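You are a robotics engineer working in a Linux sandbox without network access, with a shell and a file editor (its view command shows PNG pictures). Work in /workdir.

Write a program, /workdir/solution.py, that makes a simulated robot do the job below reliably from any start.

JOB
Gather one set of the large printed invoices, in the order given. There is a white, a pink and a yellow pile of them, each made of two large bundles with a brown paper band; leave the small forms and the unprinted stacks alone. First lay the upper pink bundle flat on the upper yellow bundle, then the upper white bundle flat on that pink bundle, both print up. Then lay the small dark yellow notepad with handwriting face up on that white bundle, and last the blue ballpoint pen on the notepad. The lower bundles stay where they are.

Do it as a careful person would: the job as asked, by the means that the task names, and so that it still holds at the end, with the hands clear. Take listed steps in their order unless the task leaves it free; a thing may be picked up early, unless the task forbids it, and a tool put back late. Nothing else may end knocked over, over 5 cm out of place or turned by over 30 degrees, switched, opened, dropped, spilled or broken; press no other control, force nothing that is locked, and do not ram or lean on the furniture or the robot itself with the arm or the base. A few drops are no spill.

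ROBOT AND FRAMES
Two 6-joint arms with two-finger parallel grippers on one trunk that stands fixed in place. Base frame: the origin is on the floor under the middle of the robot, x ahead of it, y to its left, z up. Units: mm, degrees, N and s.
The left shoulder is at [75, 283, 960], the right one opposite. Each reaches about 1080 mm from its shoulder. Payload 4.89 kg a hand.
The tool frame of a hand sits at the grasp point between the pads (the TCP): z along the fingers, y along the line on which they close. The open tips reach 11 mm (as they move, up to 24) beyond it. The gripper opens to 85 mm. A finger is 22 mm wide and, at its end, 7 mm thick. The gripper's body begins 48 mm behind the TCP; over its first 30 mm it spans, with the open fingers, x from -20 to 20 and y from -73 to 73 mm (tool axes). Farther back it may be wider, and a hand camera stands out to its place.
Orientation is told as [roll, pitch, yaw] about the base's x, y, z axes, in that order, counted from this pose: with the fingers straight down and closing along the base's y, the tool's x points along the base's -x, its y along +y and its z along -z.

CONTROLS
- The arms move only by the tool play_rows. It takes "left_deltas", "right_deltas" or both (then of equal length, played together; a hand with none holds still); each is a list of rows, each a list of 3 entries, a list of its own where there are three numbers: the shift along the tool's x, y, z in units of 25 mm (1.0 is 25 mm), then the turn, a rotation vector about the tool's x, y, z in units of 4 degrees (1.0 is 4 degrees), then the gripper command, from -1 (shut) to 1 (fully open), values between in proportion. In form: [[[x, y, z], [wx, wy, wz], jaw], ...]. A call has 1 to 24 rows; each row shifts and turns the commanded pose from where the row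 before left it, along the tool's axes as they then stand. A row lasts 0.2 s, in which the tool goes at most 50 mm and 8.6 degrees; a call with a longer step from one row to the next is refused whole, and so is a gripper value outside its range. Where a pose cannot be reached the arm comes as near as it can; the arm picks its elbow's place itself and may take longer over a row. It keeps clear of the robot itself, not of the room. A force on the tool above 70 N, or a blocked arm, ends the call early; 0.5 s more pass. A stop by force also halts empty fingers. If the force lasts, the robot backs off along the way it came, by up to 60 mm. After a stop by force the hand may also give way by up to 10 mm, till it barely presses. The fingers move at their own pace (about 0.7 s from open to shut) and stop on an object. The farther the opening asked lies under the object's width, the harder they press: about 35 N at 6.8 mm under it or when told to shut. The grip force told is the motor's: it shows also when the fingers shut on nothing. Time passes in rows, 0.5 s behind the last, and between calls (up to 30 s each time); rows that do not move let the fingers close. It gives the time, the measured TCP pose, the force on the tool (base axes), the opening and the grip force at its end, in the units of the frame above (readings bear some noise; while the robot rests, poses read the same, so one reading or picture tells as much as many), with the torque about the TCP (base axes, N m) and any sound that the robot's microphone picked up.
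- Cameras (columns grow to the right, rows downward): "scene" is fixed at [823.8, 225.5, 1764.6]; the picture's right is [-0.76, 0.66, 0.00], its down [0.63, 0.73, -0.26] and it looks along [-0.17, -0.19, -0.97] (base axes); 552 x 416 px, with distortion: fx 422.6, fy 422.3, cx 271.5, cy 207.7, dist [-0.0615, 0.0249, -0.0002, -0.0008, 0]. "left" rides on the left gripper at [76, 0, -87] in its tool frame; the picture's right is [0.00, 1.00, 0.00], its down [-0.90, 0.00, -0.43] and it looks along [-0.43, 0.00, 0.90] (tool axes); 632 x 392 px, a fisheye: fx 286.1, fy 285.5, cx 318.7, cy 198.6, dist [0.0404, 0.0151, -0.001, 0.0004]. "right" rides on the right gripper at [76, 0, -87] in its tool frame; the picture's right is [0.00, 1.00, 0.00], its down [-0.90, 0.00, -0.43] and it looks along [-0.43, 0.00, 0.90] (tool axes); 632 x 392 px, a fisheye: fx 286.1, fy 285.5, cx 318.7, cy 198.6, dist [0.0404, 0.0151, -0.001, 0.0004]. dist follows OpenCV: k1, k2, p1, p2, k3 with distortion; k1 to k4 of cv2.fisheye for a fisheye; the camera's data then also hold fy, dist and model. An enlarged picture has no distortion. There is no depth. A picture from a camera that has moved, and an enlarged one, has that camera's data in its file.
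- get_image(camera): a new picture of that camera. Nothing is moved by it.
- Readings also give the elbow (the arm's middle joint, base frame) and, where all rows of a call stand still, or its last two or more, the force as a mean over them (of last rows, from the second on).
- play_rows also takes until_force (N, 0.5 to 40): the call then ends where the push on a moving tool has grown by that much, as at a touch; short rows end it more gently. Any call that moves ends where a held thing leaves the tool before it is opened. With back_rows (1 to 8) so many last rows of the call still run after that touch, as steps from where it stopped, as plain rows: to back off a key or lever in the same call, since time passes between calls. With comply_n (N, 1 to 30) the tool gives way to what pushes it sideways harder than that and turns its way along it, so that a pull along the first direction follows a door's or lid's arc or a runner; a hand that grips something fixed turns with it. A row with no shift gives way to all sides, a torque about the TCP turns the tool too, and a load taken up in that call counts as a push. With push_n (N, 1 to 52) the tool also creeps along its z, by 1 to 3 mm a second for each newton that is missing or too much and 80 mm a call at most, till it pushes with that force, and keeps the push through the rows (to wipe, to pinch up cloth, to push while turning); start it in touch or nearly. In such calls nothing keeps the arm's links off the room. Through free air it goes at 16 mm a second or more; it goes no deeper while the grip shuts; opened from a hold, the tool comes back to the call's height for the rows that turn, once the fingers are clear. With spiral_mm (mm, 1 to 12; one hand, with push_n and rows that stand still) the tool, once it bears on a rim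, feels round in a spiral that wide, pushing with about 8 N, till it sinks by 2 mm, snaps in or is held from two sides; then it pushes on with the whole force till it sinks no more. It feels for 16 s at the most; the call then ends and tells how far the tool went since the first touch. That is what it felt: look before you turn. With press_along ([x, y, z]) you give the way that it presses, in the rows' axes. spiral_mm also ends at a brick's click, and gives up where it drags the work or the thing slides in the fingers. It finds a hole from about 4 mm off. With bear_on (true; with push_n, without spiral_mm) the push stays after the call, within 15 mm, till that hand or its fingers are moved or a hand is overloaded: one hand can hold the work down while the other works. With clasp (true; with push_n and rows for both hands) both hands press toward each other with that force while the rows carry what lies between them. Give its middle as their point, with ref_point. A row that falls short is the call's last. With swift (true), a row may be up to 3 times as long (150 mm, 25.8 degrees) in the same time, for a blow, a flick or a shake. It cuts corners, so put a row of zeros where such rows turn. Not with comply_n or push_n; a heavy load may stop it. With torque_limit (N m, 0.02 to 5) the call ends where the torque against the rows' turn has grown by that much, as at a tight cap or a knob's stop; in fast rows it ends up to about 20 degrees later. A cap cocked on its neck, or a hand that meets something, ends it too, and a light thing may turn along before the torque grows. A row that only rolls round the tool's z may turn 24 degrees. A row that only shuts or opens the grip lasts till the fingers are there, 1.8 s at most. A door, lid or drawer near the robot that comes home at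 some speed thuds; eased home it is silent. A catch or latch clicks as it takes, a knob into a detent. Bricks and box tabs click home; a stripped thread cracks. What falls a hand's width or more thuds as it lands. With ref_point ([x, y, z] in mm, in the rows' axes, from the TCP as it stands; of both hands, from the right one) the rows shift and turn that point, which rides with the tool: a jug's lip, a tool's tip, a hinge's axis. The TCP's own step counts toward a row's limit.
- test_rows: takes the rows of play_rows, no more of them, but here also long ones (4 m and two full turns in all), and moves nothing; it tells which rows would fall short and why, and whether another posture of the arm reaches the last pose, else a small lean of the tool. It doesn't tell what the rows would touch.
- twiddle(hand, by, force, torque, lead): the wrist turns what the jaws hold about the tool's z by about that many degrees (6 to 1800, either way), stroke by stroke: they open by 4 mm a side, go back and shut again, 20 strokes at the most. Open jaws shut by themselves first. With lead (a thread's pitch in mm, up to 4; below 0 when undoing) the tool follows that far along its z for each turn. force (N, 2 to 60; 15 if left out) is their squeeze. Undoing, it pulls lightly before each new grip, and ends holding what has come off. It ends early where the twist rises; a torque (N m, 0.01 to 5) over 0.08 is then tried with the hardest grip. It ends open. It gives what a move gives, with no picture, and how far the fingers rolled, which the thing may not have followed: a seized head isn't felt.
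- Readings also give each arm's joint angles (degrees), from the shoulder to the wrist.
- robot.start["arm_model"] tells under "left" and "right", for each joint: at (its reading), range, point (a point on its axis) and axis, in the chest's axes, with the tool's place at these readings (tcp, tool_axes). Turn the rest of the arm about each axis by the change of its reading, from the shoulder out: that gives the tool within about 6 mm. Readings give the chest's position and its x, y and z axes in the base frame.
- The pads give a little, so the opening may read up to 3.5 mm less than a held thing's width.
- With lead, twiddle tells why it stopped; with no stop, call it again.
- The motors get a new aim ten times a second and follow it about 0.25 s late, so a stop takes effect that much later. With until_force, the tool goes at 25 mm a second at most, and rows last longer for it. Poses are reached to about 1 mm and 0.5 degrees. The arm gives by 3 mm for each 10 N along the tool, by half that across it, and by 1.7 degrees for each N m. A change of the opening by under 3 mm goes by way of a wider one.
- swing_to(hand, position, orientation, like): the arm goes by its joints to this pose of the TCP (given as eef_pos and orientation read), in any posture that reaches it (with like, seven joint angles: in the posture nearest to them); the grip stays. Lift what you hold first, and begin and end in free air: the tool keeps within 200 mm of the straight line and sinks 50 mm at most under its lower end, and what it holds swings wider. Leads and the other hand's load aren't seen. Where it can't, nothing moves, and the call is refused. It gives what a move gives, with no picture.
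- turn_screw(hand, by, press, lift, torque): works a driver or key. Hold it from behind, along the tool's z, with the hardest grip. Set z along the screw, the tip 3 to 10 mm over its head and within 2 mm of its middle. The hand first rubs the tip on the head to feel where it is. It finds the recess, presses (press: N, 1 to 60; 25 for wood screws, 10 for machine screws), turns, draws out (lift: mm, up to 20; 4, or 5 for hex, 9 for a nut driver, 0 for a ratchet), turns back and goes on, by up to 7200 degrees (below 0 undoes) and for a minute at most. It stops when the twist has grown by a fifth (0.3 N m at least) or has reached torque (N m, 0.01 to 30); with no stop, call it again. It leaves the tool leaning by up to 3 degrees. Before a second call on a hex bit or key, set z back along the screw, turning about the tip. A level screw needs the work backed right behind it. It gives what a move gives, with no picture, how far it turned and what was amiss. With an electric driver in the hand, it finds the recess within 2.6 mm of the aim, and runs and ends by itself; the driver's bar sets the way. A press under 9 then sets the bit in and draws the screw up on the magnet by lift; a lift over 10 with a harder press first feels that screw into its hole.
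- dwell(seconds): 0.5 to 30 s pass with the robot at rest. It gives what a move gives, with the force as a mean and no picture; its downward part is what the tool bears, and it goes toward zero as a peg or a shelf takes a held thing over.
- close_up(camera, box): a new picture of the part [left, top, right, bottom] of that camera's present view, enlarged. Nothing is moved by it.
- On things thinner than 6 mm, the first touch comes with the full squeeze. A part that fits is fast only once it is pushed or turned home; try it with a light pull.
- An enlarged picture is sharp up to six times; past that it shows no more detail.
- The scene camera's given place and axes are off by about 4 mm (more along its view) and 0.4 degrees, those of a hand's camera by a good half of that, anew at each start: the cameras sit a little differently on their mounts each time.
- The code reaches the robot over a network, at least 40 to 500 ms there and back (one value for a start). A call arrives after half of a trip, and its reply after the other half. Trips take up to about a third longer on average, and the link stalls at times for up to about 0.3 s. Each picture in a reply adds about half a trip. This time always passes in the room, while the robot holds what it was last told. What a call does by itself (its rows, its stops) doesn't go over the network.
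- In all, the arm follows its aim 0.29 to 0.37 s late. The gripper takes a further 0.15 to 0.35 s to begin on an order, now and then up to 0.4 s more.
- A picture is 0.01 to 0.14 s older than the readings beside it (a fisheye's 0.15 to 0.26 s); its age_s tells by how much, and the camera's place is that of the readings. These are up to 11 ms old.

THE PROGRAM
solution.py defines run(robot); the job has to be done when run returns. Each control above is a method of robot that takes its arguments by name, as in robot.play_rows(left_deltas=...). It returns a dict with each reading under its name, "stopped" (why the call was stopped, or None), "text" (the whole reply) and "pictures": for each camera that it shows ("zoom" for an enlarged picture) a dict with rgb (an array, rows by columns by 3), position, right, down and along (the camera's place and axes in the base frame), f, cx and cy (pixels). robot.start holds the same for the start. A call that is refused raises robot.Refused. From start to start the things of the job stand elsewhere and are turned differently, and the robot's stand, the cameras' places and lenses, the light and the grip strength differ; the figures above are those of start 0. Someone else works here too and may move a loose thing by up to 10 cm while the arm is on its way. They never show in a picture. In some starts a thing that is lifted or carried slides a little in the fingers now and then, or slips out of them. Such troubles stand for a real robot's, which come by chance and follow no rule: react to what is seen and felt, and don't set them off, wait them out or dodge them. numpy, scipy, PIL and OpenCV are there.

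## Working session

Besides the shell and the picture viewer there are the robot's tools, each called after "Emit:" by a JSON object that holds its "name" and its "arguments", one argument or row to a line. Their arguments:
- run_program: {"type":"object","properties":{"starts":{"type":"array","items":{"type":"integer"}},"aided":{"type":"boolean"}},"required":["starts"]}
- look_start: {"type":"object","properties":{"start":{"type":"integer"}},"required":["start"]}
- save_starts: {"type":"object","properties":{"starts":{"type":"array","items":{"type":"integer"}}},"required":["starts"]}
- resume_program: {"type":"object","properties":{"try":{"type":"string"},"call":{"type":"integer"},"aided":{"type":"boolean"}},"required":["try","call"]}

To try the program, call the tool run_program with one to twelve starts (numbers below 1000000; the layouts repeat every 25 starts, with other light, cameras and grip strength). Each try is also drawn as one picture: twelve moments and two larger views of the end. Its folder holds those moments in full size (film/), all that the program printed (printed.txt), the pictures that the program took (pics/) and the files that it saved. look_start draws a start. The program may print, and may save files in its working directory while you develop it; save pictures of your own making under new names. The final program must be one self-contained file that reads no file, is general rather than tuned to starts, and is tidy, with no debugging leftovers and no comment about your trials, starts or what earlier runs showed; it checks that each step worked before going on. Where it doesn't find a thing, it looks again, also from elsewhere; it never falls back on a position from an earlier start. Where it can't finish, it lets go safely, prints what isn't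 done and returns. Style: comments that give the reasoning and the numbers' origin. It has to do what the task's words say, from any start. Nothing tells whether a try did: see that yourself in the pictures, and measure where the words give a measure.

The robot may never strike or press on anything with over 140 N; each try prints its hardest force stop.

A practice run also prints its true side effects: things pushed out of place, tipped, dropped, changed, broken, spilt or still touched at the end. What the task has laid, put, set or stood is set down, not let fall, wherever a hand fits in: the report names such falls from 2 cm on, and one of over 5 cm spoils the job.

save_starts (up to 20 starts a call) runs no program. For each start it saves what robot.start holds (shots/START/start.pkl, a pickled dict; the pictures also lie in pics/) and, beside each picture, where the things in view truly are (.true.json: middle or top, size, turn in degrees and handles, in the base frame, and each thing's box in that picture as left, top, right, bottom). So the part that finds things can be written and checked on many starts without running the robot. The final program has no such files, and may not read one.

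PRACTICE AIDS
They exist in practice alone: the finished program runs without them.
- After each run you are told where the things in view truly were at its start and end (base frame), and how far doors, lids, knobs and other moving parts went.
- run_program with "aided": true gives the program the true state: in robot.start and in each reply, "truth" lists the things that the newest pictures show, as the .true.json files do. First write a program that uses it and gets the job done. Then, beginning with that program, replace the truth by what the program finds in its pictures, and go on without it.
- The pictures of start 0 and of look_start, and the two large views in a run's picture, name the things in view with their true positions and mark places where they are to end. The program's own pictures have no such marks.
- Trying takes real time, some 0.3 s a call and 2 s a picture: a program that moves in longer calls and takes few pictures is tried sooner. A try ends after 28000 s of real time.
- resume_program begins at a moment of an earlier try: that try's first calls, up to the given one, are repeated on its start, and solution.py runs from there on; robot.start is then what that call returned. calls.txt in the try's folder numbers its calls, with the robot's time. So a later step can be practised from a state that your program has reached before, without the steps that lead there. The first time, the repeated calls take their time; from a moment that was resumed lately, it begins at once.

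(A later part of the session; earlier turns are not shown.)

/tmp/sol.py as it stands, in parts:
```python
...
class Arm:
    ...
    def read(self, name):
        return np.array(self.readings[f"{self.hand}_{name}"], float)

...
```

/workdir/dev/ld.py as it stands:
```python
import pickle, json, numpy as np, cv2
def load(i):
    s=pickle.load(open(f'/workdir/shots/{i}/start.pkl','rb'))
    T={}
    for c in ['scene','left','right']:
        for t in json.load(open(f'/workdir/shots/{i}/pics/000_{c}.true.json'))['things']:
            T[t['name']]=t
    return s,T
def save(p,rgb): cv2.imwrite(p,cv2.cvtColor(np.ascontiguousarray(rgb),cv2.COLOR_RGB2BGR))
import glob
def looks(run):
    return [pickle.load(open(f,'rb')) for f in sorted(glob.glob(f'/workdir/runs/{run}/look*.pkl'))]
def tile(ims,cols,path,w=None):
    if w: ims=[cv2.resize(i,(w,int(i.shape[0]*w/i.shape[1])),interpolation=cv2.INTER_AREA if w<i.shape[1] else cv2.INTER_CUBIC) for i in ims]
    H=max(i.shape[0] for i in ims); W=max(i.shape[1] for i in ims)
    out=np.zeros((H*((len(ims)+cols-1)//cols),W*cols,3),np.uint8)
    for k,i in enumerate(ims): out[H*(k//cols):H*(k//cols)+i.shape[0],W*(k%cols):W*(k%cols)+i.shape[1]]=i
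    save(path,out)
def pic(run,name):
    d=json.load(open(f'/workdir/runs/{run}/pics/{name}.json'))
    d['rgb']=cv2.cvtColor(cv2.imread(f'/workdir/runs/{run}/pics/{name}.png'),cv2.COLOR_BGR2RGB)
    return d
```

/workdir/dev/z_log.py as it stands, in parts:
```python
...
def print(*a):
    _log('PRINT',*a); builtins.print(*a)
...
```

View /tmp/a.png

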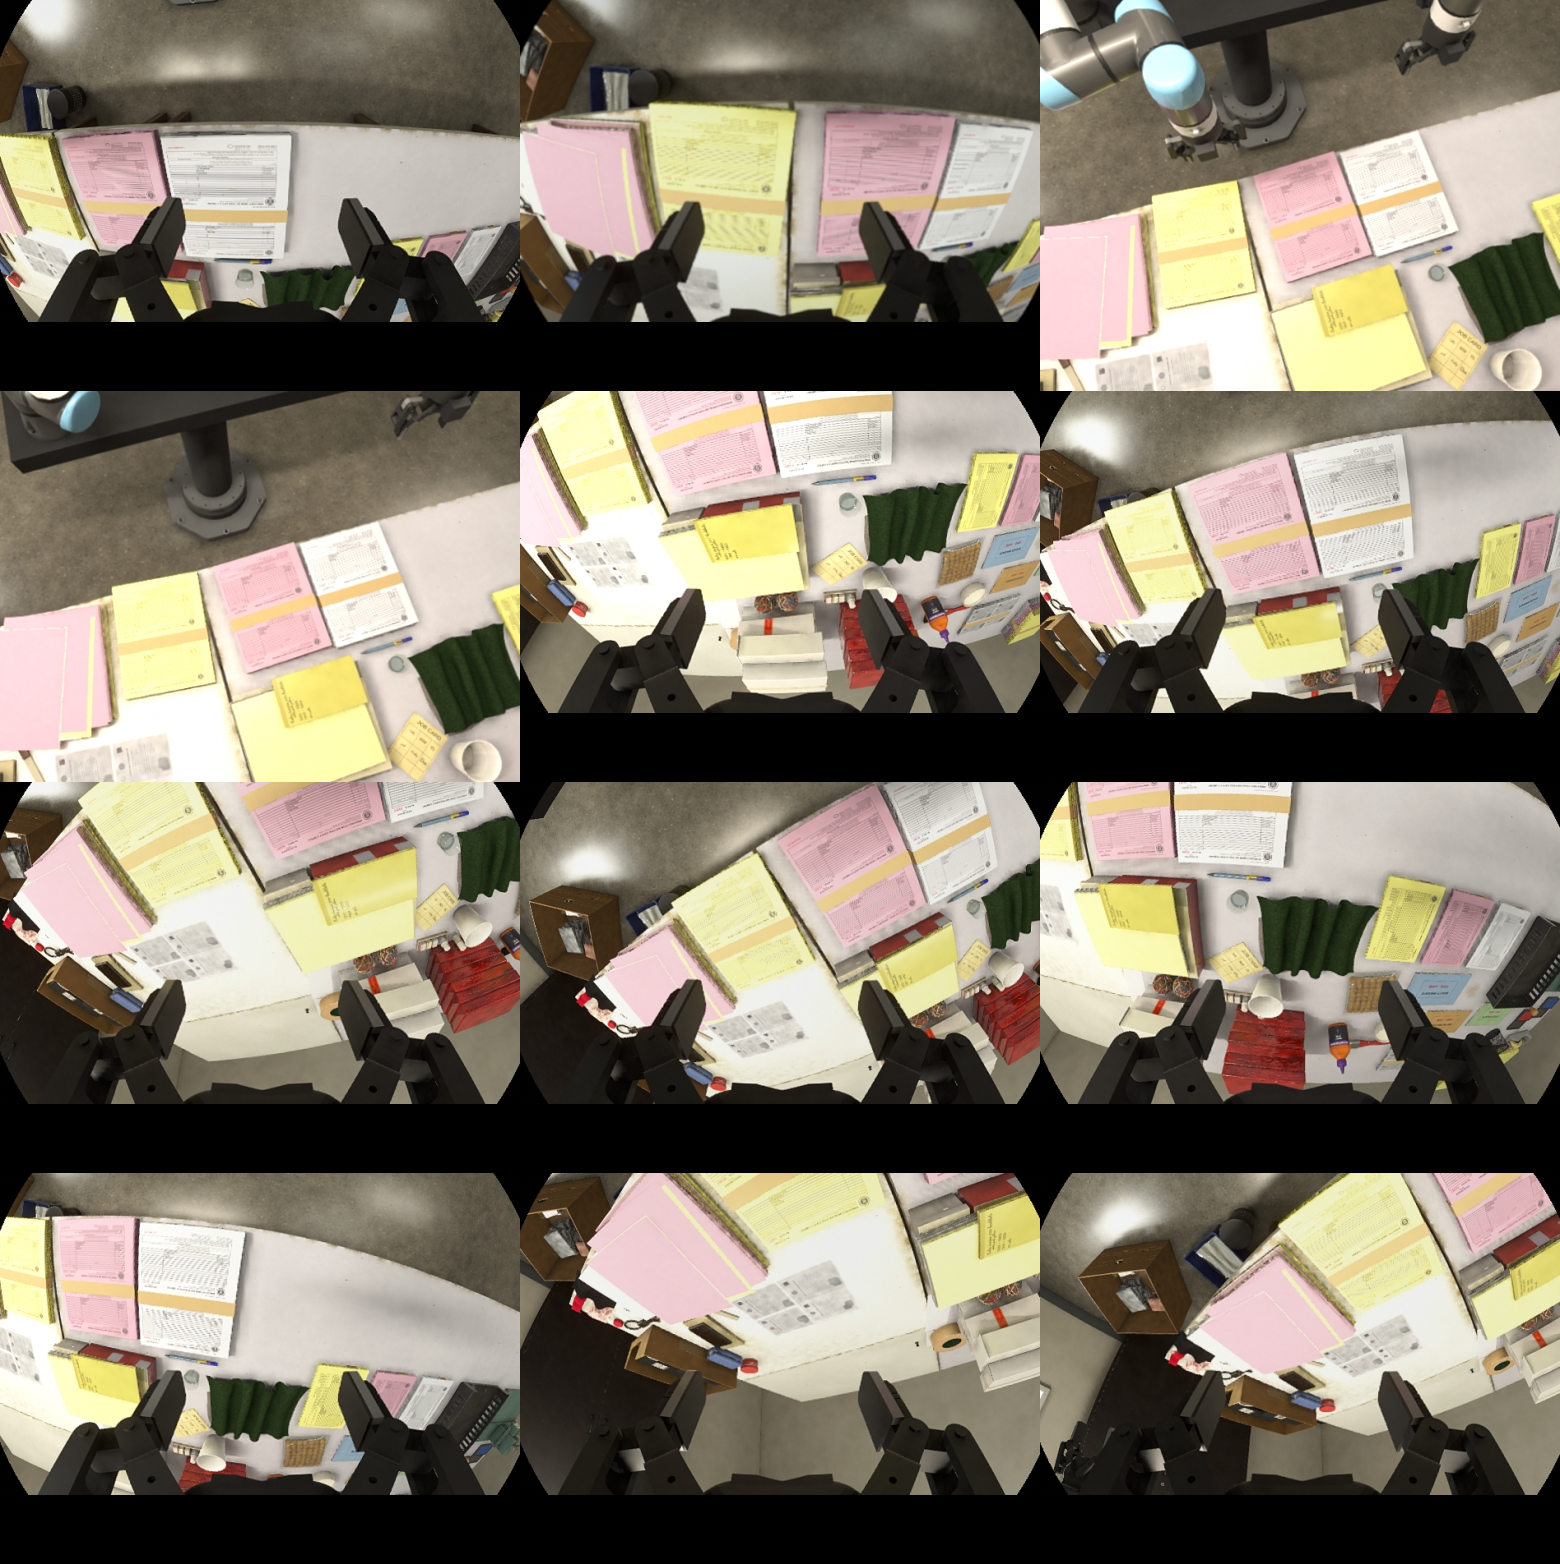

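```bash
cd /workdir/dev; python - <<'EOF'
from ld import *
import os
r='031_start151'
names=sorted(f[:-4] for f in os.listdir(f'../runs/{r}/pics') if f.endswith('.png'))
print(len(names),' '.join(names))
tile([pic(r,n)['rgb'] for n in names[:3]+names[3:40:4]][:12],3,'/tmp/a.png',520)
EOF
```

```text
224 000_left 000_right 000_scene 012_right 014_right 017_right 020_right 022_right 025_right 028_right 033_right 040_right 042_right 045_right 047_scene 050_right 052_right 055_right 057_right 060_right 062_right 065_right 067_right 070_right 072_right 075_right 077_right 079_right 082_right 084_right 087_right 089_right 092_right 099_right 101_right 104_right 108_right 113_right 115_right 118_right 120_scene 123_right 125_right 149_right 151_right 153_right 156_scene 158_right 160_right 162_right 165_right 167_right 169_right 171_right 173_right 176_right 178_right 180_right 182_right 184_right 187_right 189_right 191_right 193_right 195_right 202_right 204_right 206_right 211_right 215_right 217_right 221_right 223_right 227_right 233_right 257_right 259_right 261_right 263_scene 265_right 269_right 274_right 277_right 279_right 281_scene 283_right 285_right 287_right 291_right 297_right 299_right 301_right 303_scene 305_right 307_right 309_right 311_right 313_right 315_right 317_right 320_right 322_right 324_right 326_right 328_right 330_right 332_right 334_right 337_right 339_right 345_right 349_right 354_right 376_right 380_right 384_right 387_right 389_right 391_scene 393_right 395_right 398_right 400_right 402_right 404_right 406_right 408_right 411_right 413_right 415_right 417_right 419_right 421_right 423_right 425_right 427_right 429_right 436_right 438_right 440_right 442_scene 444_right 446_right 448_right 450_right 452_right 454_right 456_right 458_right 460_right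 462_right 465_right 467_right 469_right 471_right 473_right 475_right 477_right 479_right 481_right 488_right 490_right 492_scene 494_right 499_left 501_left 504_left 511_left 519_left 521_left 523_left 526_left 539_left 541_left 543_left 545_left 548_left 556_left 559_left 562_left 571_left 573_left 576_left 583_left 585_left 593_left 595_left 599_right 601_right 604_right 611_right 613_right 615_right 623_right 625_right 627_right 630_right 636_right 638_right 642_right 649_right 651_right 653_right 655_right 657_scene 659_right 661_right 663_right 665_right 667_right 669_right 671_right 673_right 675_right 677_right 679_right 681_right 683_right 685_right 687_right 689_right 692_right 694_right 700_right
```

View /tmp/a.png

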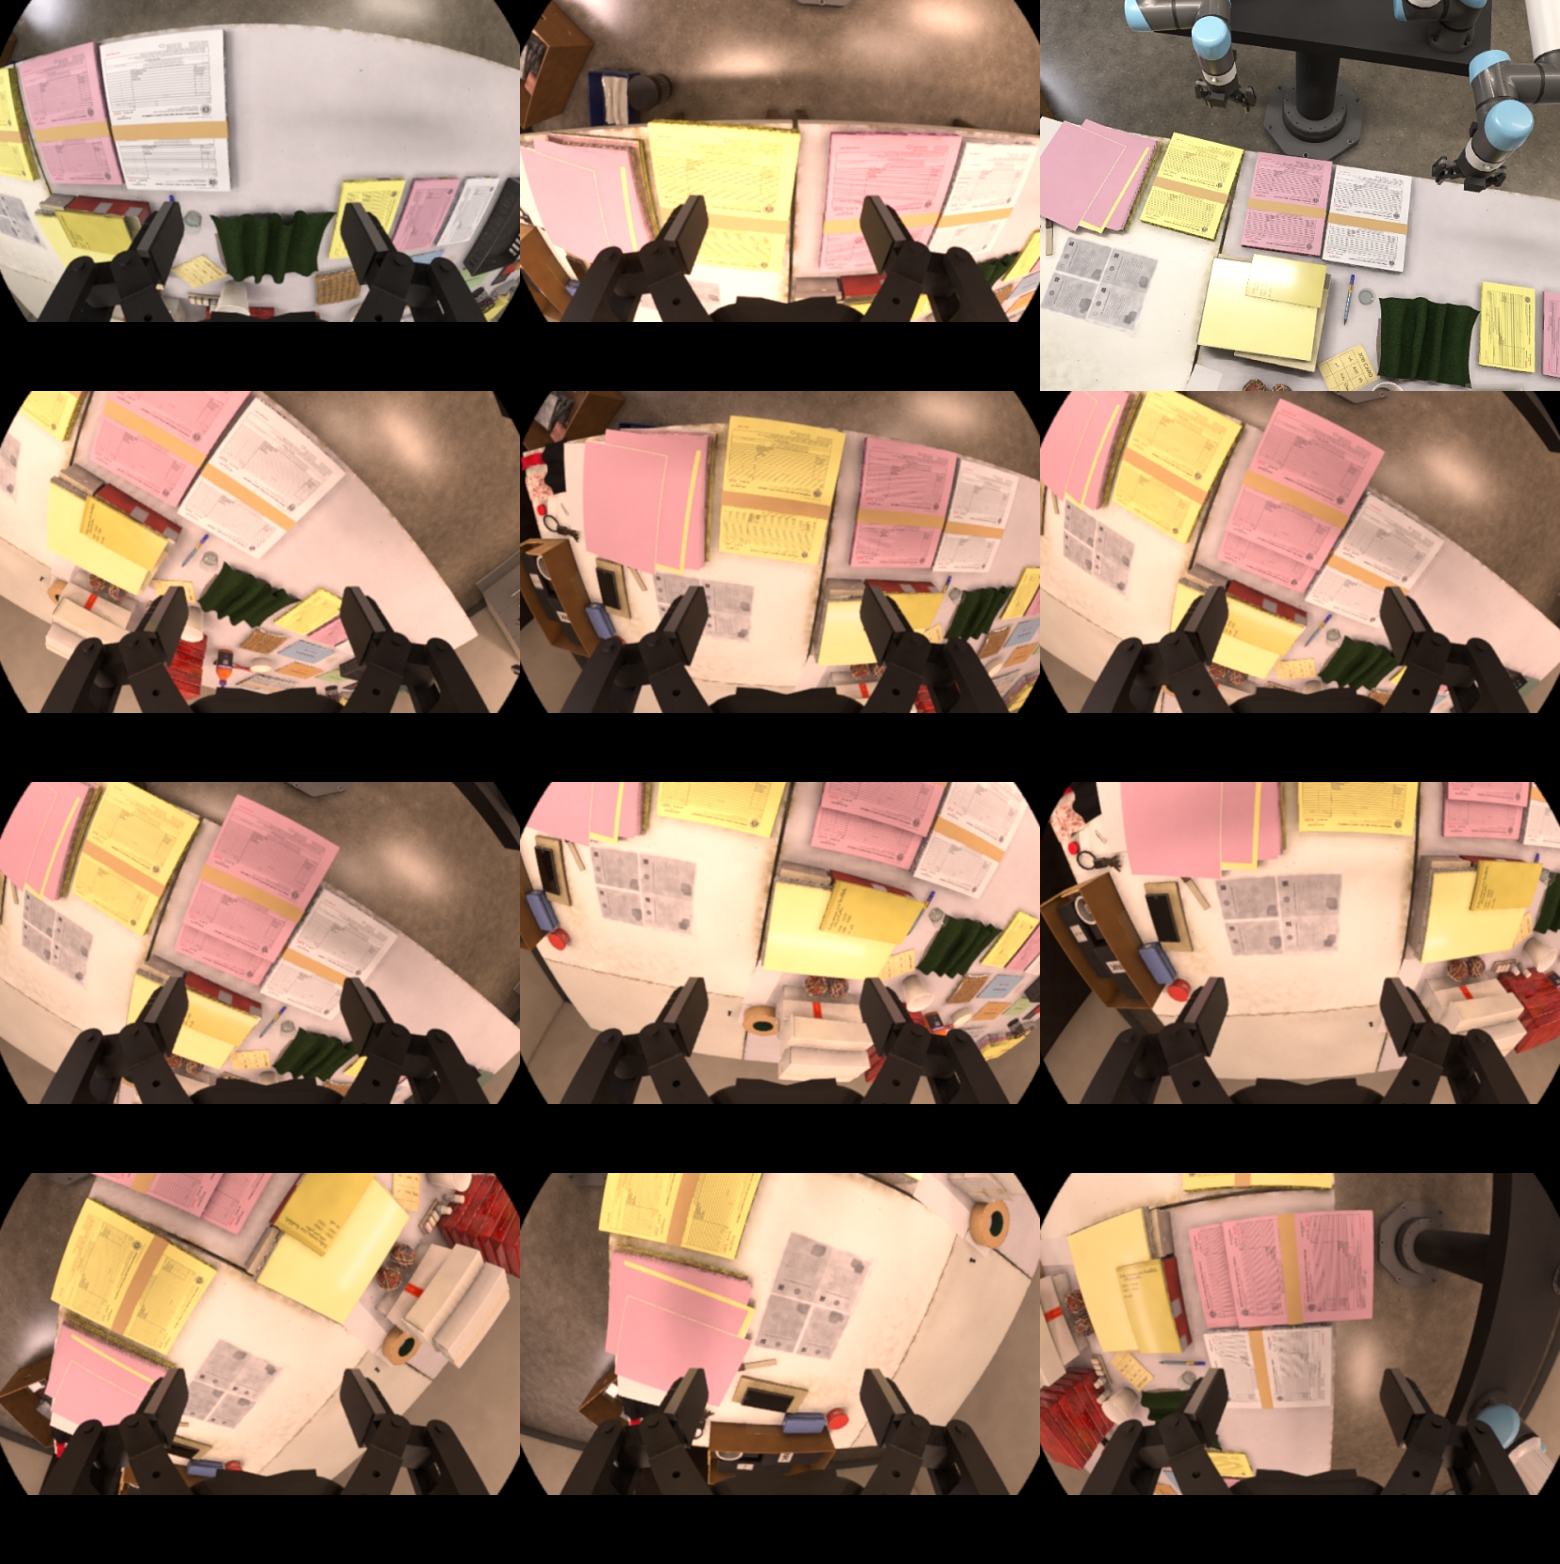

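Emit:
{"name": "save_starts", "arguments": {
  "starts": [1000,1001,1002,1003,1004,1005,1006,1007,1008,1009,1010,1011,1012,1013,1014,1015,1016,1017,1018,1019]
}}

```text
shots/1000: start.pkl, pics/000_scene.true.json, pics/000_right.true.json, pics/000_left.true.json
shots/1001: start.pkl, pics/000_scene.true.json, pics/000_right.true.json, pics/000_left.true.json
shots/1002: start.pkl, pics/000_scene.true.json, pics/000_right.true.json, pics/000_left.true.json
shots/1003: start.pkl, pics/000_scene.true.json, pics/000_right.true.json, pics/000_left.true.json
shots/1004: start.pkl, pics/000_scene.true.json, pics/000_right.true.json, pics/000_left.true.json
shots/1005: start.pkl, pics/000_scene.true.json, pics/000_right.true.json, pics/000_left.true.json
shots/1006: start.pkl, pics/000_scene.true.json, pics/000_right.true.json, pics/000_left.true.json
shots/1007: start.pkl, pics/000_scene.true.json, pics/000_right.true.json, pics/000_left.true.json
shots/1008: start.pkl, pics/000_scene.true.json, pics/000_right.true.json, pics/000_left.true.json
shots/1009: start.pkl, pics/000_scene.true.json, pics/000_right.true.json, pics/000_left.true.json
shots/1010: start.pkl, pics/000_scene.true.json, pics/000_right.true.json, pics/000_left.true.json
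shots/1011: start.pkl, pics/000_scene.true.json, pics/000_right.true.json, pics/000_left.true.json
shots/1012: start.pkl, pics/000_scene.true.json, pics/000_right.true.json, pics/000_left.true.json
shots/1013: start.pkl, pics/000_scene.true.json, pics/000_right.true.json, pics/000_left.true.json
shots/1014: start.pkl, pics/000_scene.true.json, pics/000_right.true.json, pics/000_left.true.json
shots/1015: start.pkl, pics/000_scene.true.json, pics/000_right.true.json, pics/000_left.true.json
shots/1016: start.pkl, pics/000_scene.true.json, pics/000_right.true.json, pics/000_left.true.json
shots/1017: start.pkl, pics/000_scene.true.json, pics/000_right.true.json, pics/000_left.true.json
shots/1018: start.pkl, pics/000_scene.true.json, pics/000_right.true.json, pics/000_left.true.json
shots/1019: start.pkl, pics/000_scene.true.json, pics/000_right.true.json, pics/000_left.true.json
```

```bash
cd /workdir/dev; python - <<'EOF'
from ld import *
import os
r='031_start152'
names=sorted(f[:-4] for f in os.listdir(f'../runs/{r}/pics') if f.endswith('.png'))
print(len(names),' '.join(names))
r='031_start157'
names=sorted(f[:-4] for f in os.listdir(f'../runs/{r}/pics') if f.endswith('.png'))
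print(len(names),' '.join(names))
EOF
```

```text
80 000_left 000_right 000_scene 012_right 014_right 017_right 019_right 024_right 031_right 060_right 065_right 070_right 073_right 078_right 084_right 110_right 115_right 119_right 122_scene 124_right 129_right 133_right 158_right 162_right 168_right 171_scene 173_right 179_left 181_left 184_left 195_left 197_left 200_left 210_left 213_left 216_left 226_left 228_left 231_left 238_left 247_left 249_left 251_left 253_left 256_left 267_left 272_right 274_right 277_right 283_right 286_right 295_right 301_left 303_left 306_left 317_left 321_right 323_right 326_right 334_right 336_right 339_right 346_right 348_right 357_right 362_left 364_left 367_left 373_left 382_left 384_left 386_left 389_left 395_left 404_left 406_left 408_left 411_left 417_left 419_left
114 000_left 000_right 000_scene 011_right 014_right 017_right 019_right 022_right 027_right 033_right 061_right 066_right 072_right 075_right 080_right 086_right 113_right 118_right 122_right 125_scene 128_right 133_right 137_right 161_right 166_right 171_right 173_scene 175_right 181_left 183_left 186_left 195_left 197_left 200_left 203_left 213_left 215_left 219_left 229_left 231_left 234_left 244_left 246_left 250_left 260_left 265_right 267_right 271_right 278_right 283_left 285_left 288_left 298_left 300_left 304_left 313_left 315_left 319_left 328_left 330_left 334_left 343_left 345_left 347_left 351_left 361_left 365_right 368_right 370_right 373_right 383_right 385_right 390_left 392_left 395_left 405_left 407_left 410_left 418_left 420_left 423_left 432_left 434_left 437_left 445_left 448_left 451_left 461_left 466_right 468_right 471_right 474_right 484_right 486_right 490_left 492_left 496_left 504_left 506_left 509_left 518_left 520_left 523_left 531_left 533_left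 536_left 545_left 547_left 550_left 560_left 564_right 566_right 568_right 572_right
```

Emit:
{"name": "save_starts", "arguments": {
  "starts": [1020,1021,1022,1023,1024,1025,1026,1027,1028,1029,1030,1031,1032,1033,1034,1035,1036,1037,1038,1039]
}}

```text
shots/1020: start.pkl, pics/000_scene.true.json, pics/000_right.true.json, pics/000_left.true.json
shots/1021: start.pkl, pics/000_scene.true.json, pics/000_right.true.json, pics/000_left.true.json
shots/1022: start.pkl, pics/000_scene.true.json, pics/000_right.true.json, pics/000_left.true.json
shots/1023: start.pkl, pics/000_scene.true.json, pics/000_right.true.json, pics/000_left.true.json
shots/1024: start.pkl, pics/000_scene.true.json, pics/000_right.true.json, pics/000_left.true.json
shots/1025: start.pkl, pics/000_scene.true.json, pics/000_right.true.json, pics/000_left.true.json
shots/1026: start.pkl, pics/000_scene.true.json, pics/000_right.true.json, pics/000_left.true.json
shots/1027: start.pkl, pics/000_scene.true.json, pics/000_right.true.json, pics/000_left.true.json
shots/1028: start.pkl, pics/000_scene.true.json, pics/000_right.true.json, pics/000_left.true.json
shots/1029: start.pkl, pics/000_scene.true.json, pics/000_right.true.json, pics/000_left.true.json
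shots/1030: start.pkl, pics/000_scene.true.json, pics/000_right.true.json, pics/000_left.true.json
shots/1031: start.pkl, pics/000_scene.true.json, pics/000_right.true.json, pics/000_left.true.json
shots/1032: start.pkl, pics/000_scene.true.json, pics/000_right.true.json, pics/000_left.true.json
shots/1033: start.pkl, pics/000_scene.true.json, pics/000_right.true.json, pics/000_left.true.json
shots/1034: start.pkl, pics/000_scene.true.json, pics/000_right.true.json, pics/000_left.true.json
shots/1035: start.pkl, pics/000_scene.true.json, pics/000_right.true.json, pics/000_left.true.json
shots/1036: start.pkl, pics/000_scene.true.json, pics/000_right.true.json, pics/000_left.true.json
shots/1037: start.pkl, pics/000_scene.true.json, pics/000_right.true.json, pics/000_left.true.json
shots/1038: start.pkl, pics/000_scene.true.json, pics/000_right.true.json, pics/000_left.true.json
shots/1039: start.pkl, pics/000_scene.true.json, pics/000_right.true.json, pics/000_left.true.json
```

Emit:
{"name": "save_starts", "arguments": {
  "starts": [1040,1041,1042,1043,1044,1045,1046,1047,1048,1049,1050,1051,1052,1053,1054,1055,1056,1057,1058,1059]
}}

```text
shots/1040: start.pkl, pics/000_scene.true.json, pics/000_right.true.json, pics/000_left.true.json
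shots/1041: start.pkl, pics/000_scene.true.json, pics/000_right.true.json, pics/000_left.true.json
shots/1042: start.pkl, pics/000_scene.true.json, pics/000_right.true.json, pics/000_left.true.json
shots/1043: start.pkl, pics/000_scene.true.json, pics/000_right.true.json, pics/000_left.true.json
shots/1044: start.pkl, pics/000_scene.true.json, pics/000_right.true.json, pics/000_left.true.json
shots/1045: start.pkl, pics/000_scene.true.json, pics/000_right.true.json, pics/000_left.true.json
shots/1046: start.pkl, pics/000_scene.true.json, pics/000_right.true.json, pics/000_left.true.json
shots/1047: start.pkl, pics/000_scene.true.json, pics/000_right.true.json, pics/000_left.true.json
shots/1048: start.pkl, pics/000_scene.true.json, pics/000_right.true.json, pics/000_left.true.json
shots/1049: start.pkl, pics/000_scene.true.json, pics/000_right.true.json, pics/000_left.true.json
shots/1050: start.pkl, pics/000_scene.true.json, pics/000_right.true.json, pics/000_left.true.json
shots/1051: start.pkl, pics/000_scene.true.json, pics/000_right.true.json, pics/000_left.true.json
shots/1052: start.pkl, pics/000_scene.true.json, pics/000_right.true.json, pics/000_left.true.json
shots/1053: start.pkl, pics/000_scene.true.json, pics/000_right.true.json, pics/000_left.true.json
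shots/1054: start.pkl, pics/000_scene.true.json, pics/000_right.true.json, pics/000_left.true.json
shots/1055: start.pkl, pics/000_scene.true.json, pics/000_right.true.json, pics/000_left.true.json
shots/1056: start.pkl, pics/000_scene.true.json, pics/000_right.true.json, pics/000_left.true.json
shots/1057: start.pkl, pics/000_scene.true.json, pics/000_right.true.json, pics/000_left.true.json
shots/1058: start.pkl, pics/000_scene.true.json, pics/000_right.true.json, pics/000_left.true.json
shots/1059: start.pkl, pics/000_scene.true.json, pics/000_right.true.json, pics/000_left.true.json
```

Emit:
{"name": "save_starts", "arguments": {
  "starts": [1060,1061,1062,1063,1064,1065,1066,1067,1068,1069,1070,1071,1072,1073,1074,1075,1076,1077,1078,1079]
}}

```text
shots/1060: start.pkl, pics/000_scene.true.json, pics/000_right.true.json, pics/000_left.true.json
shots/1061: start.pkl, pics/000_scene.true.json, pics/000_right.true.json, pics/000_left.true.json
shots/1062: start.pkl, pics/000_scene.true.json, pics/000_right.true.json, pics/000_left.true.json
shots/1063: start.pkl, pics/000_scene.true.json, pics/000_right.true.json, pics/000_left.true.json
shots/1064: start.pkl, pics/000_scene.true.json, pics/000_right.true.json, pics/000_left.true.json
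shots/1065: start.pkl, pics/000_scene.true.json, pics/000_right.true.json, pics/000_left.true.json
shots/1066: start.pkl, pics/000_scene.true.json, pics/000_right.true.json, pics/000_left.true.json
shots/1067: start.pkl, pics/000_scene.true.json, pics/000_right.true.json, pics/000_left.true.json
shots/1068: start.pkl, pics/000_scene.true.json, pics/000_right.true.json, pics/000_left.true.json
shots/1069: start.pkl, pics/000_scene.true.json, pics/000_right.true.json, pics/000_left.true.json
shots/1070: start.pkl, pics/000_scene.true.json, pics/000_right.true.json, pics/000_left.true.json
shots/1071: start.pkl, pics/000_scene.true.json, pics/000_right.true.json, pics/000_left.true.json
shots/1072: start.pkl, pics/000_scene.true.json, pics/000_right.true.json, pics/000_left.true.json
shots/1073: start.pkl, pics/000_scene.true.json, pics/000_right.true.json, pics/000_left.true.json
shots/1074: start.pkl, pics/000_scene.true.json, pics/000_right.true.json, pics/000_left.true.json
shots/1075: start.pkl, pics/000_scene.true.json, pics/000_right.true.json, pics/000_left.true.json
shots/1076: start.pkl, pics/000_scene.true.json, pics/000_right.true.json, pics/000_left.true.json
shots/1077: start.pkl, pics/000_scene.true.json, pics/000_right.true.json, pics/000_left.true.json
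shots/1078: start.pkl, pics/000_scene.true.json, pics/000_right.true.json, pics/000_left.true.json
shots/1079: start.pkl, pics/000_scene.true.json, pics/000_right.true.json, pics/000_left.true.json
```

Emit:
{"name": "save_starts", "arguments": {
  "starts": [1080,1081,1082,1083,1084,1085,1086,1087,1088,1089,1090,1091,1092,1093,1094,1095,1096,1097,1098,1099]
}}

```text
shots/1080: start.pkl, pics/000_scene.true.json, pics/000_right.true.json, pics/000_left.true.json
shots/1081: start.pkl, pics/000_scene.true.json, pics/000_right.true.json, pics/000_left.true.json
shots/1082: start.pkl, pics/000_scene.true.json, pics/000_right.true.json, pics/000_left.true.json
shots/1083: start.pkl, pics/000_scene.true.json, pics/000_right.true.json, pics/000_left.true.json
shots/1084: start.pkl, pics/000_scene.true.json, pics/000_right.true.json, pics/000_left.true.json
shots/1085: start.pkl, pics/000_scene.true.json, pics/000_right.true.json, pics/000_left.true.json
shots/1086: start.pkl, pics/000_scene.true.json, pics/000_right.true.json, pics/000_left.true.json
shots/1087: start.pkl, pics/000_scene.true.json, pics/000_right.true.json, pics/000_left.true.json
shots/1088: start.pkl, pics/000_scene.true.json, pics/000_right.true.json, pics/000_left.true.json
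shots/1089: start.pkl, pics/000_scene.true.json, pics/000_right.true.json, pics/000_left.true.json
shots/1090: start.pkl, pics/000_scene.true.json, pics/000_right.true.json, pics/000_left.true.json
shots/1091: start.pkl, pics/000_scene.true.json, pics/000_right.true.json, pics/000_left.true.json
shots/1092: start.pkl, pics/000_scene.true.json, pics/000_right.true.json, pics/000_left.true.json
shots/1093: start.pkl, pics/000_scene.true.json, pics/000_right.true.json, pics/000_left.true.json
shots/1094: start.pkl, pics/000_scene.true.json, pics/000_right.true.json, pics/000_left.true.json
shots/1095: start.pkl, pics/000_scene.true.json, pics/000_right.true.json, pics/000_left.true.json
shots/1096: start.pkl, pics/000_scene.true.json, pics/000_right.true.json, pics/000_left.true.json
shots/1097: start.pkl, pics/000_scene.true.json, pics/000_right.true.json, pics/000_left.true.json
shots/1098: start.pkl, pics/000_scene.true.json, pics/000_right.true.json, pics/000_left.true.json
shots/1099: start.pkl, pics/000_scene.true.json, pics/000_right.true.json, pics/000_left.true.json
```

```bash
cd /workdir/dev; python - <<'EOF'
from ld import *
r='031_start152'
tile([pic(r,n)['rgb'] for n in '179_left 181_left 184_left 195_left 228_left 238_left 249_left 267_left 277_right 283_right 286_right 295_right'.split()],3,'/tmp/a.png',560)
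EOF
sed -n 176,300p ../runs/031_start152/calls.txt | awk '{printf "%s:%s:%s ", $1,$2,substr($4,1,4)}'; nproc
```

```text
176:484.2:play 177:484.7:get_ 178:486.6:test 179:497.3:play 180:499.2:play 181:500.8:play 182:506.0:play 183:508.9:play 184:512.5:play 185:517.1:play 186:517.6:get_ 187:522.3:play 188:522.8:get_ 189:529.0:play 190:530.4:play 191:530.8:get_ 192:532.8:test 193:537.1:play 194:538.6:play 195:544.2:play 196:547.4:play 197:547.8:get_ 198:551.1:play 199:553.8:play 200:556.1:play 201:559.5:play 202:561.5:play 203:563.4:play 204:566.8:play 205:567.4:get_ 206:570.0:play 207:570.5:get_ 208:572.8:play 209:573.2:get_ 210:577.9:play 211:578.3:get_ 212:584.6:play 213:586.0:play 214:586.4:get_ 215:588.0:test 216:595.7:play 217:597.3:play 218:601.0:play 219:603.8:play 220:607.3:play 221:609.2:play 222:611.1:play 223:614.6:play 224:615.0:get_ 225:617.6:play 226:622.4:play 227:627.9:play 228:628.4:get_ 229:633.4:play 230:633.9:get_ 231:640.2:play 232:641.5:play 233:641.9:get_ 234:643.6:test 235:647.4:play 236:648.9:play 237:654.5:play 238:657.5:play 239:657.9:get_ 240:661.7:play 241:662.1:get_ 242:664.2:play 243:666.1:play 244:672.1:play 245:673.8:play 246:676.6:play 247:679.9:play 248:684.0:play 249:688.3:play 250:688.8:get_ 251:691.7:play 252:697.0:play 253:698.5:play 254:703.4:play 255:703.8:get_ 256:708.1:play 257:708.5:get_ 258:714.7:play 259:716.0:play 260:716.4:get_ 261:718.0:test 262:722.4:play 263:723.8:play 264:727.6:play 265:730.3:play 266:733.9:play 267:735.8:play 268:737.7:play 269:741.2:play 270:741.7:get_ 271:744.5:play 272:749.3:play 273:754.9:play 274:755.3:get_ 275:760.0:play 276:760.5:get_ 277:766.7:play 278:768.0:play 279:768.4:get_ 280:770.1:test 281:773.8:play 282:775.3:play 283:778.9:play 284:781.5:play 285:786.5:play 286:786.9:get_ 287:791.6:play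 288:792.0:get_ 289:798.3:play 290:799.7:play 291:800.1:get_ 292:801.7:test 293:805.8:play 294:807.4:play 295:813.0:play 296:815.9:play 297:816.2:get_ 298:820.0:play 299:820.4:get_ 300:822.5:play 2
```

View /tmp/a.png

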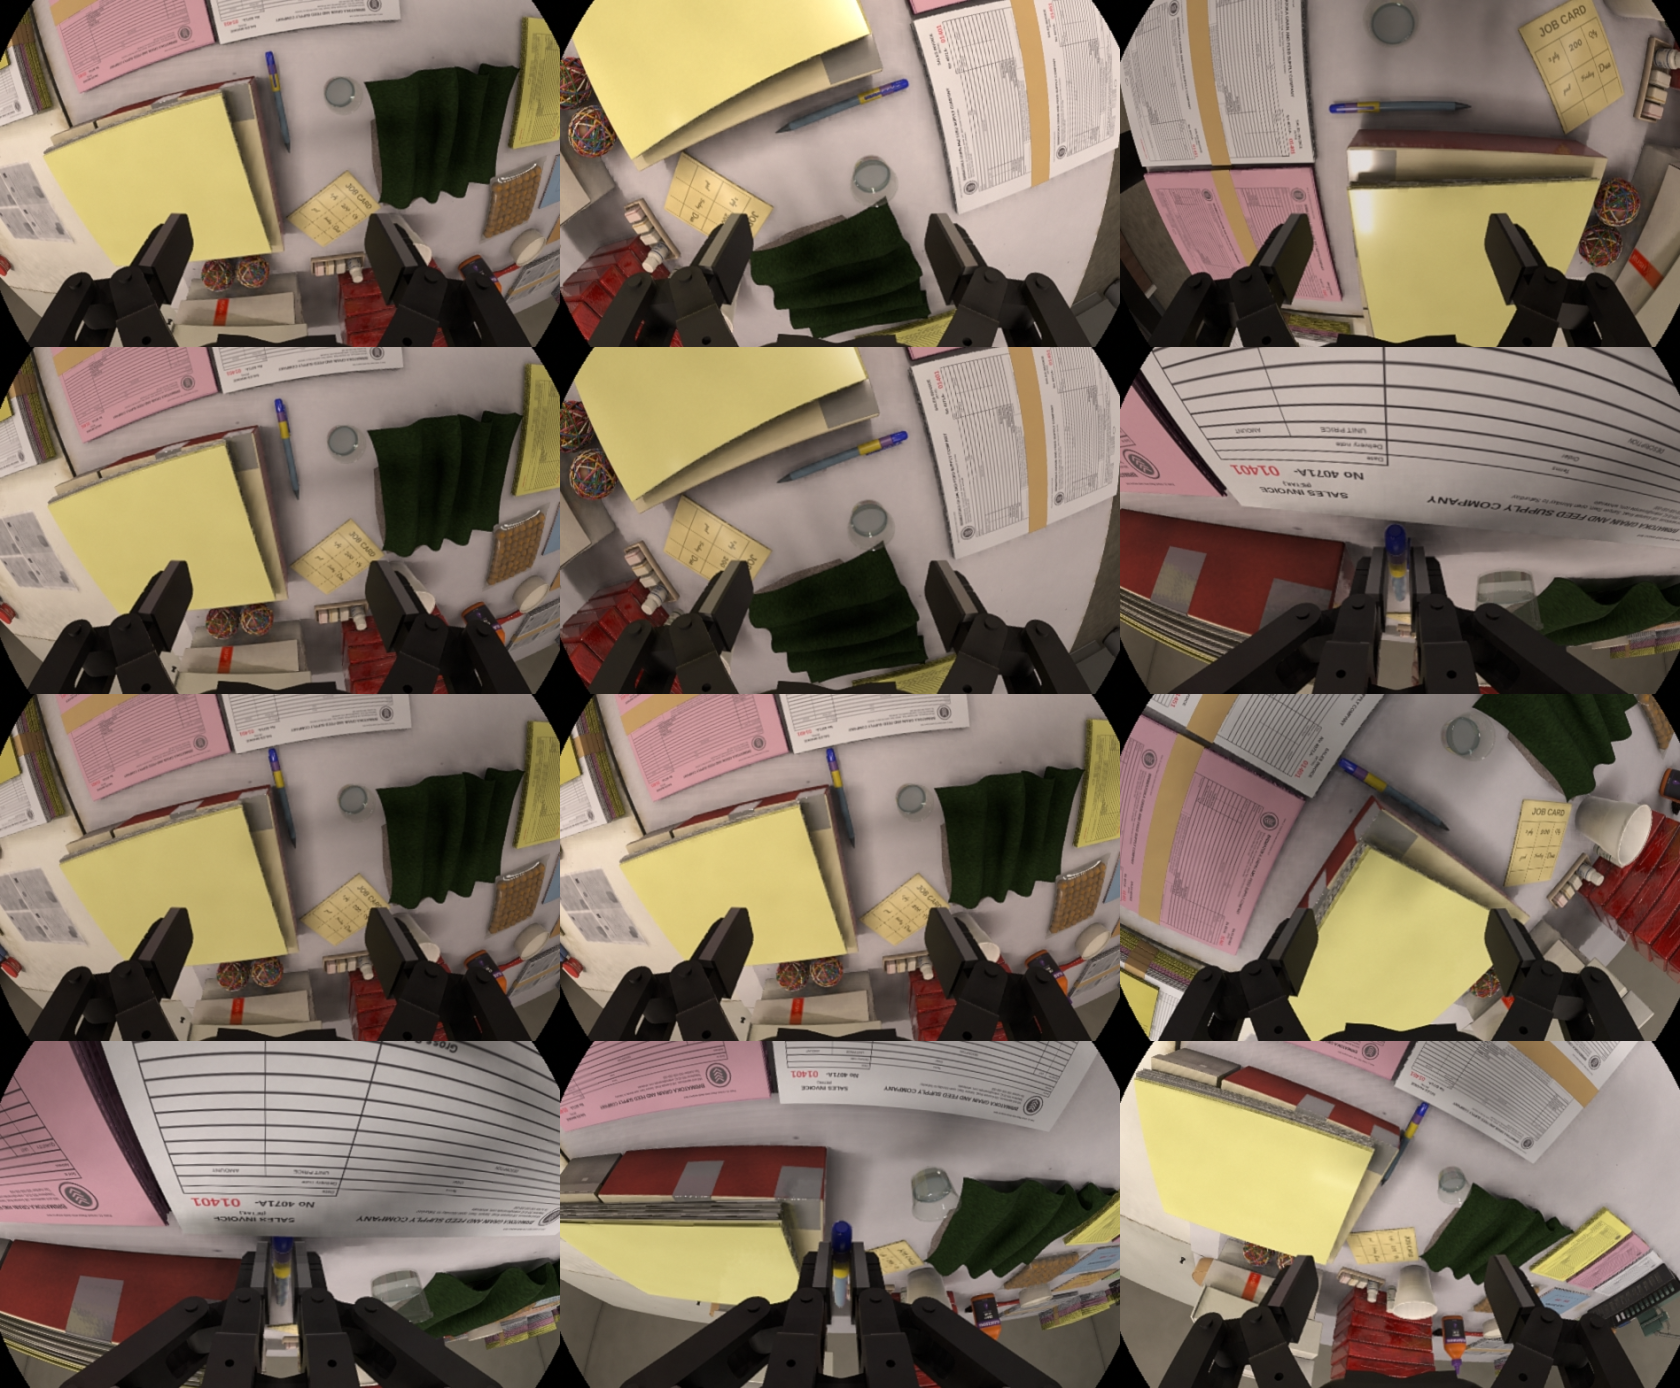

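```bash
cd /workdir/dev; python - <<'EOF'
from ld import *
r='031_start157'
tile([pic(r,n)['rgb'] for n in '181_left 183_left 186_left 195_left 197_left 200_left 213_left 215_left 219_left'.split()],3,'/tmp/a.png',600)
import json
for n in '181_left 195_left 213_left 229_left 244_left 260_left'.split(): print(n,pic(r,n)['position'])
EOF
ls ../runs/031_start157/film; cat x1.py | head -50
```

```text
181_left [837.4, 152.7, 1063.2]
195_left [835.3, 156.0, 1064.9]
213_left [854.4, 160.6, 1035.1]
229_left [852.4, 156.5, 1035.6]
244_left [847.0, 157.8, 1035.5]
260_left [842.1, 160.3, 1038.2]
00_0s.png
01_40s.png
02_92s.png
03_144s.png
04_205s.png
05_310s.png
06_427s.png
07_672s.png
08_789s.png
09_931s.png
10_1152s.png
11_1304s.png
# offline: room and grips at every inspect_pen of given runs
import sys,re,os,time; sys.path.insert(0,'/tmp'); sys.path.insert(0,'/workdir/dev')
from ld import *
import sol; from sol import *
def inspections(run):
    L=open(f'/workdir/runs/{run}/log.txt').read().split('\n')
    start=int(run.split('start')[1]); s,T=load(start%25)
    sh=np.array(list(np.array(T['yellow notepad']['centre'][:2])-[925,51])+[0])
    S=lambda p,y,k:Slab(np.array(p)+sh,y,k.depth,k.width)
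    pad=S([690,-260,811.6],-4.5,NOTEPAD)
    sup=[S([697,14,772],1,PINK),S([700,240,772.5],0,PINK),S([688,-261,806],-5,PINK),S([1000,1,839],1.5,BLANK_STACK),pad]
    calls=[l.split() for l in open(f'/workdir/runs/{run}/calls.txt') if l[0].isdigit()]
    shots=[float(c[1]) for c in calls if c[3]=='get_image']
    names=sorted(f[:-4] for f in os.listdir(f'/workdir/runs/{run}/pics') if f.endswith('.png') and not f.startswith('000'))
    assert len(shots)==len(names)
    for l in L:
        if ' inspect_pen ' in l and '->' in l:
            t=float(l.split()[0]); a=[float(x) for x in re.findall(r'-?\d+\.?\d*',l.split('->')[1])]
            ns=[n for n,tt in zip(names,shots) if tt<t+0.6][-3:]
            pen=Slab(np.array(a[:3]),a[3],137,10)
            yield s,pen,[Picture(pic(run,n),True) for n in ns],sup,pad,ns[0].split('_')[1]
class R:
    def __init__(s,st): s.start=st
def best(arm,room,pen):
    out=[]
    for end,along,tilt,lean in product((0,180),range(-40,41,8),range(-40,41,5),(0,6,-6,12,-12)):
        p,ax=pen_grip(replace(pen,yaw=pen.yaw+end),along,tilt,lean)
        if arm.reaches(flat(p)+UP*888,ax):
            c=room.crowding(p,ax); out.append((c+0.003*abs(along)+0.002*abs(tilt)+0.002*lean**2,c,along,tilt,lean,p,ax))
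    b=min(out,key=lambda o:o[0]); p,ax=b[-2:]
    pts=p+ax[:,2]*tip_reach(10)+HAND@ax.T
    g=ndimage.map_coordinates(room.distance,np.moveaxis(pts-room.origin,-1,0)/room.STEP,order=1,mode='nearest').min(axis=1)
    return b[1],g
if __name__=='__main__':
  ims=[]
  for run in sys.argv[1:]:
    for k,(s,pen,pics,sup,pad,hand) in enumerate(inspections(run)):
        if k>2: break
        room=Room(pics,pen,sup); arm=Arm(R(s),dict(s),hand)
        c,g=best(arm,room,pen); txt=''
        for way in (1,-1):
            q=replace(pen,top=pen.top+pen.side*way*12)
            pts=plane(pen.top+pen.side*way*15,pen.yaw,60,0,5)
            free=ndimage.map_coordinates(room.distance,np.moveaxis(pts-room.origin,-1,0)/room.STEP,order=1,mode='nearest').min()
            txt+=' | dy%+.0f c%.2f free%.0f'%((q.top-pen.top)[1],best(arm,room,q)[0],free)
        print(run,k,pen.top.round(),'c%.2f'%c,g.round().astype(int).tolist(),txt,flush=True)
        if k==0:
            h=(room.distance<0).sum(axis=2)*3; im=cv2.applyColorMap(np.uint8(np.clip(h*3,0,255))[::-1,::-1],cv2.COLORMAP_VIRIDIS)[...,::-1].copy()
            im=cv2.resize(im,None,fx=2.5,fy=2.5,interpolation=0); cv2.putText(im,run,(5,15),0,0.5,(255,0,0),1); ims.append(im)
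  tile(ims,4,'/tmp/t1.png')
```

View /tmp/a.png

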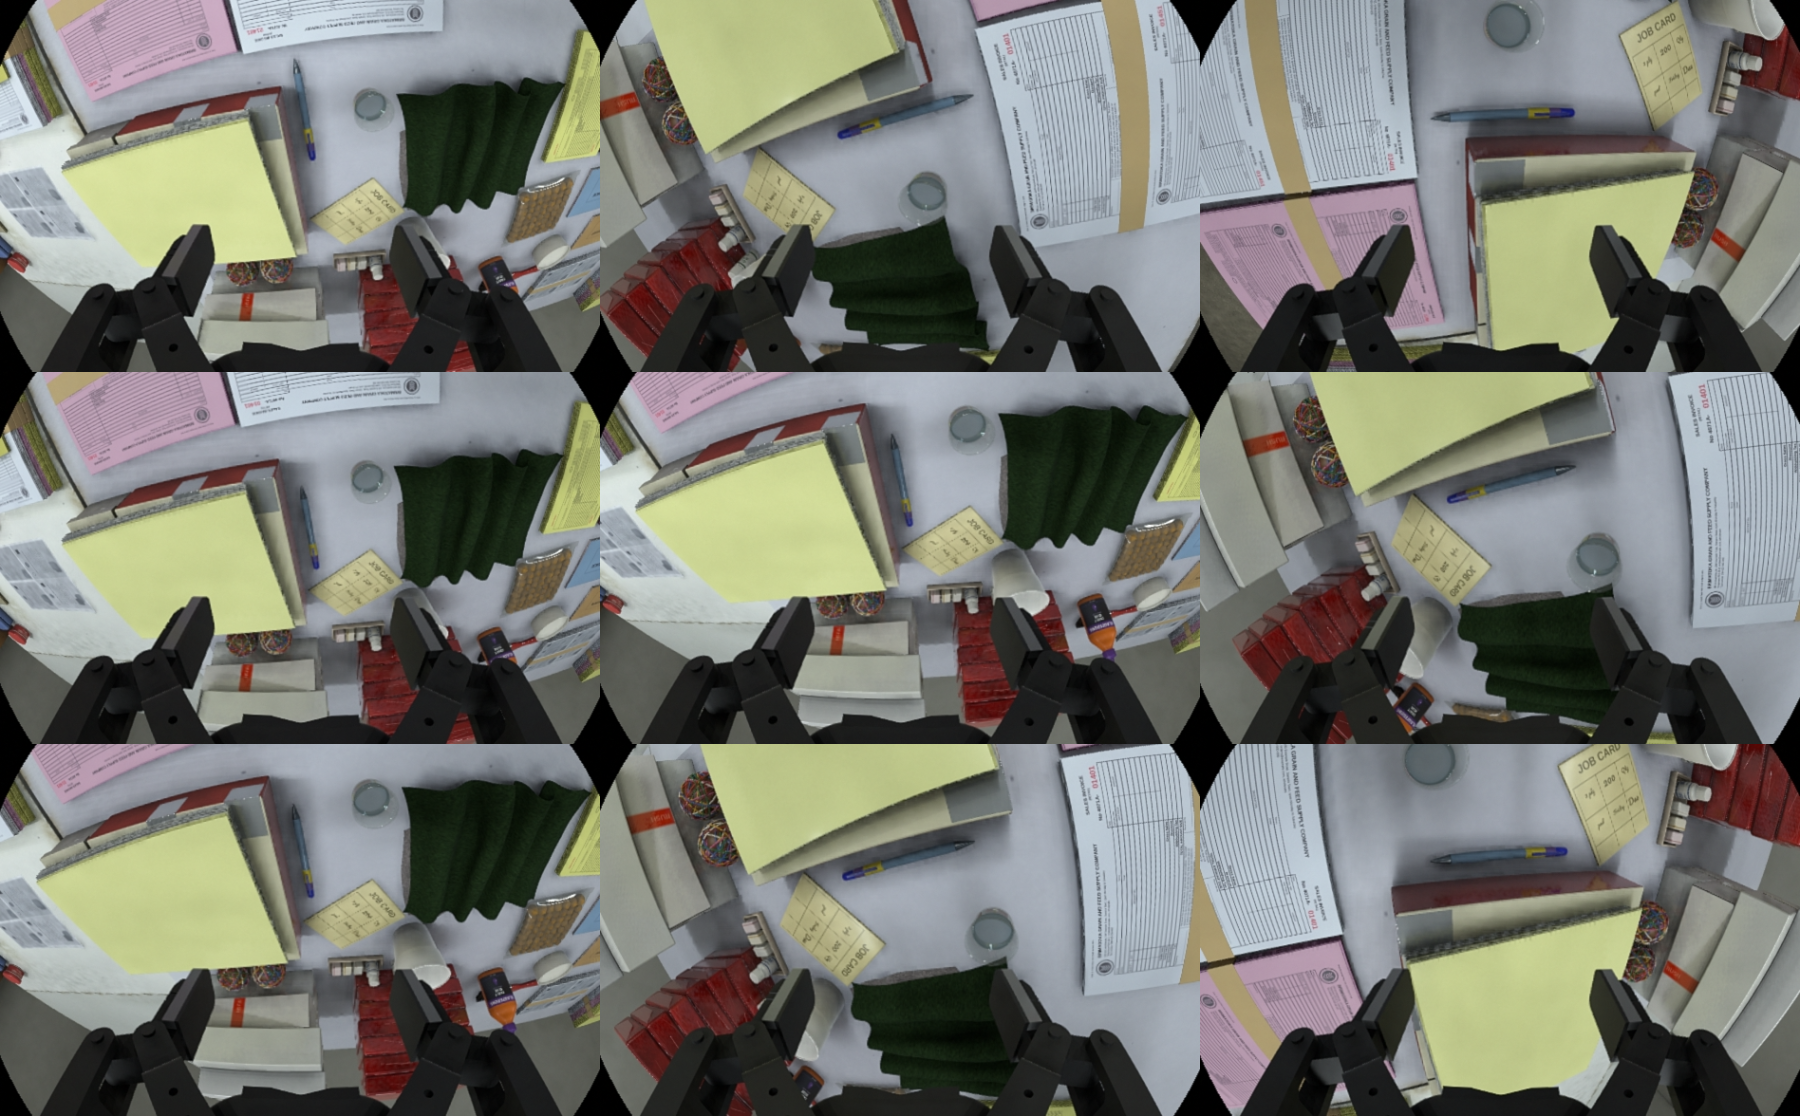

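```bash
cd /workdir; cat > /tmp/tab.py <<'EOF'
import glob,re,numpy as np
for f in sorted(glob.glob('/workdir/runs/0[12]*_start*/log.txt')):
    run=f.split('/')[-2]
    if run[:3] not in ('013','014','017','029','015','016','018','024','030'): continue
    L=open(f).read().split('\n'); cur=None
    for i,l in enumerate(L):
        if ' plan_pen ' in l and '->' in l:
            a,b=l.split('->'); pen=[float(x) for x in re.findall(r'-?\d+\.?\d*',a.split('S(')[1])[:4]]
            g=[float(x) for x in re.findall(r'-?\d+\.?\d*',b)[:6]]
            z=np.array(g[3:]); ax=np.array([np.cos(np.radians(pen[3])),np.sin(np.radians(pen[3])),0]); sd=np.array([-ax[1],ax[0],0])
            tips=np.array(g[:3])+z*24
            cur='pen(%4.0f %4.0f %3.0f %4.0f) along %3.0f tilt %3.0f lean %3.0f'%(*pen,(tips-pen[:3])@ax,np.degrees(np.arcsin(z@ax)),np.degrees(np.arctan2(z@sd,-z[2])))
        if 'set_jaws (0.0)' in l and cur:
            w=re.findall(r'w(-?[\d.]+)',l)[-1]
            out='ok'
            for m in L[i+1:]:
                if 'PRINT' in m or 'STOPPED' in m: out=m[:90]; break
                if 'set_jaws (30' in m: break
            print(run,cur,'w',w,out); cur=None
EOF
python /tmp/tab.py; cat runs/025_*/printed.txt | sort | uniq -c; grep -l "held thing\|not in the hand" runs/025*/printed.txt
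```

```text
024_start7 pen( 914   17 766  -80) along -40 tilt  40 lean  12 w 0.0 664 PRINT the pen is not in the hand
024_start7 pen( 920   95 766  -86) along -40 tilt  15 lean   0 w 9.7 ok
029_start81 pen( 825  212 766   74) along  40 tilt -15 lean  -0 w 9.6 ok
029_start85 pen( 924  212 766   75) along  40 tilt -10 lean  -6 w 9.9 ok
029_start86 pen( 922  164 766   74) along  40 tilt -10 lean  -6 w 9.7 ok
029_start87 pen( 874  113 766   74) along  40 tilt -15 lean  -0 w 9.6 ok
      1 Stopped: no success in 8 attempts. Not done: pen on notepad
      9 The set is gathered.
      1 the pen does not lie on the notepad
      7 the pen is not in the hand
      1 the right hand did not get to [805. 428. 961.] (out of reach)
runs/025_start81/printed.txt
```

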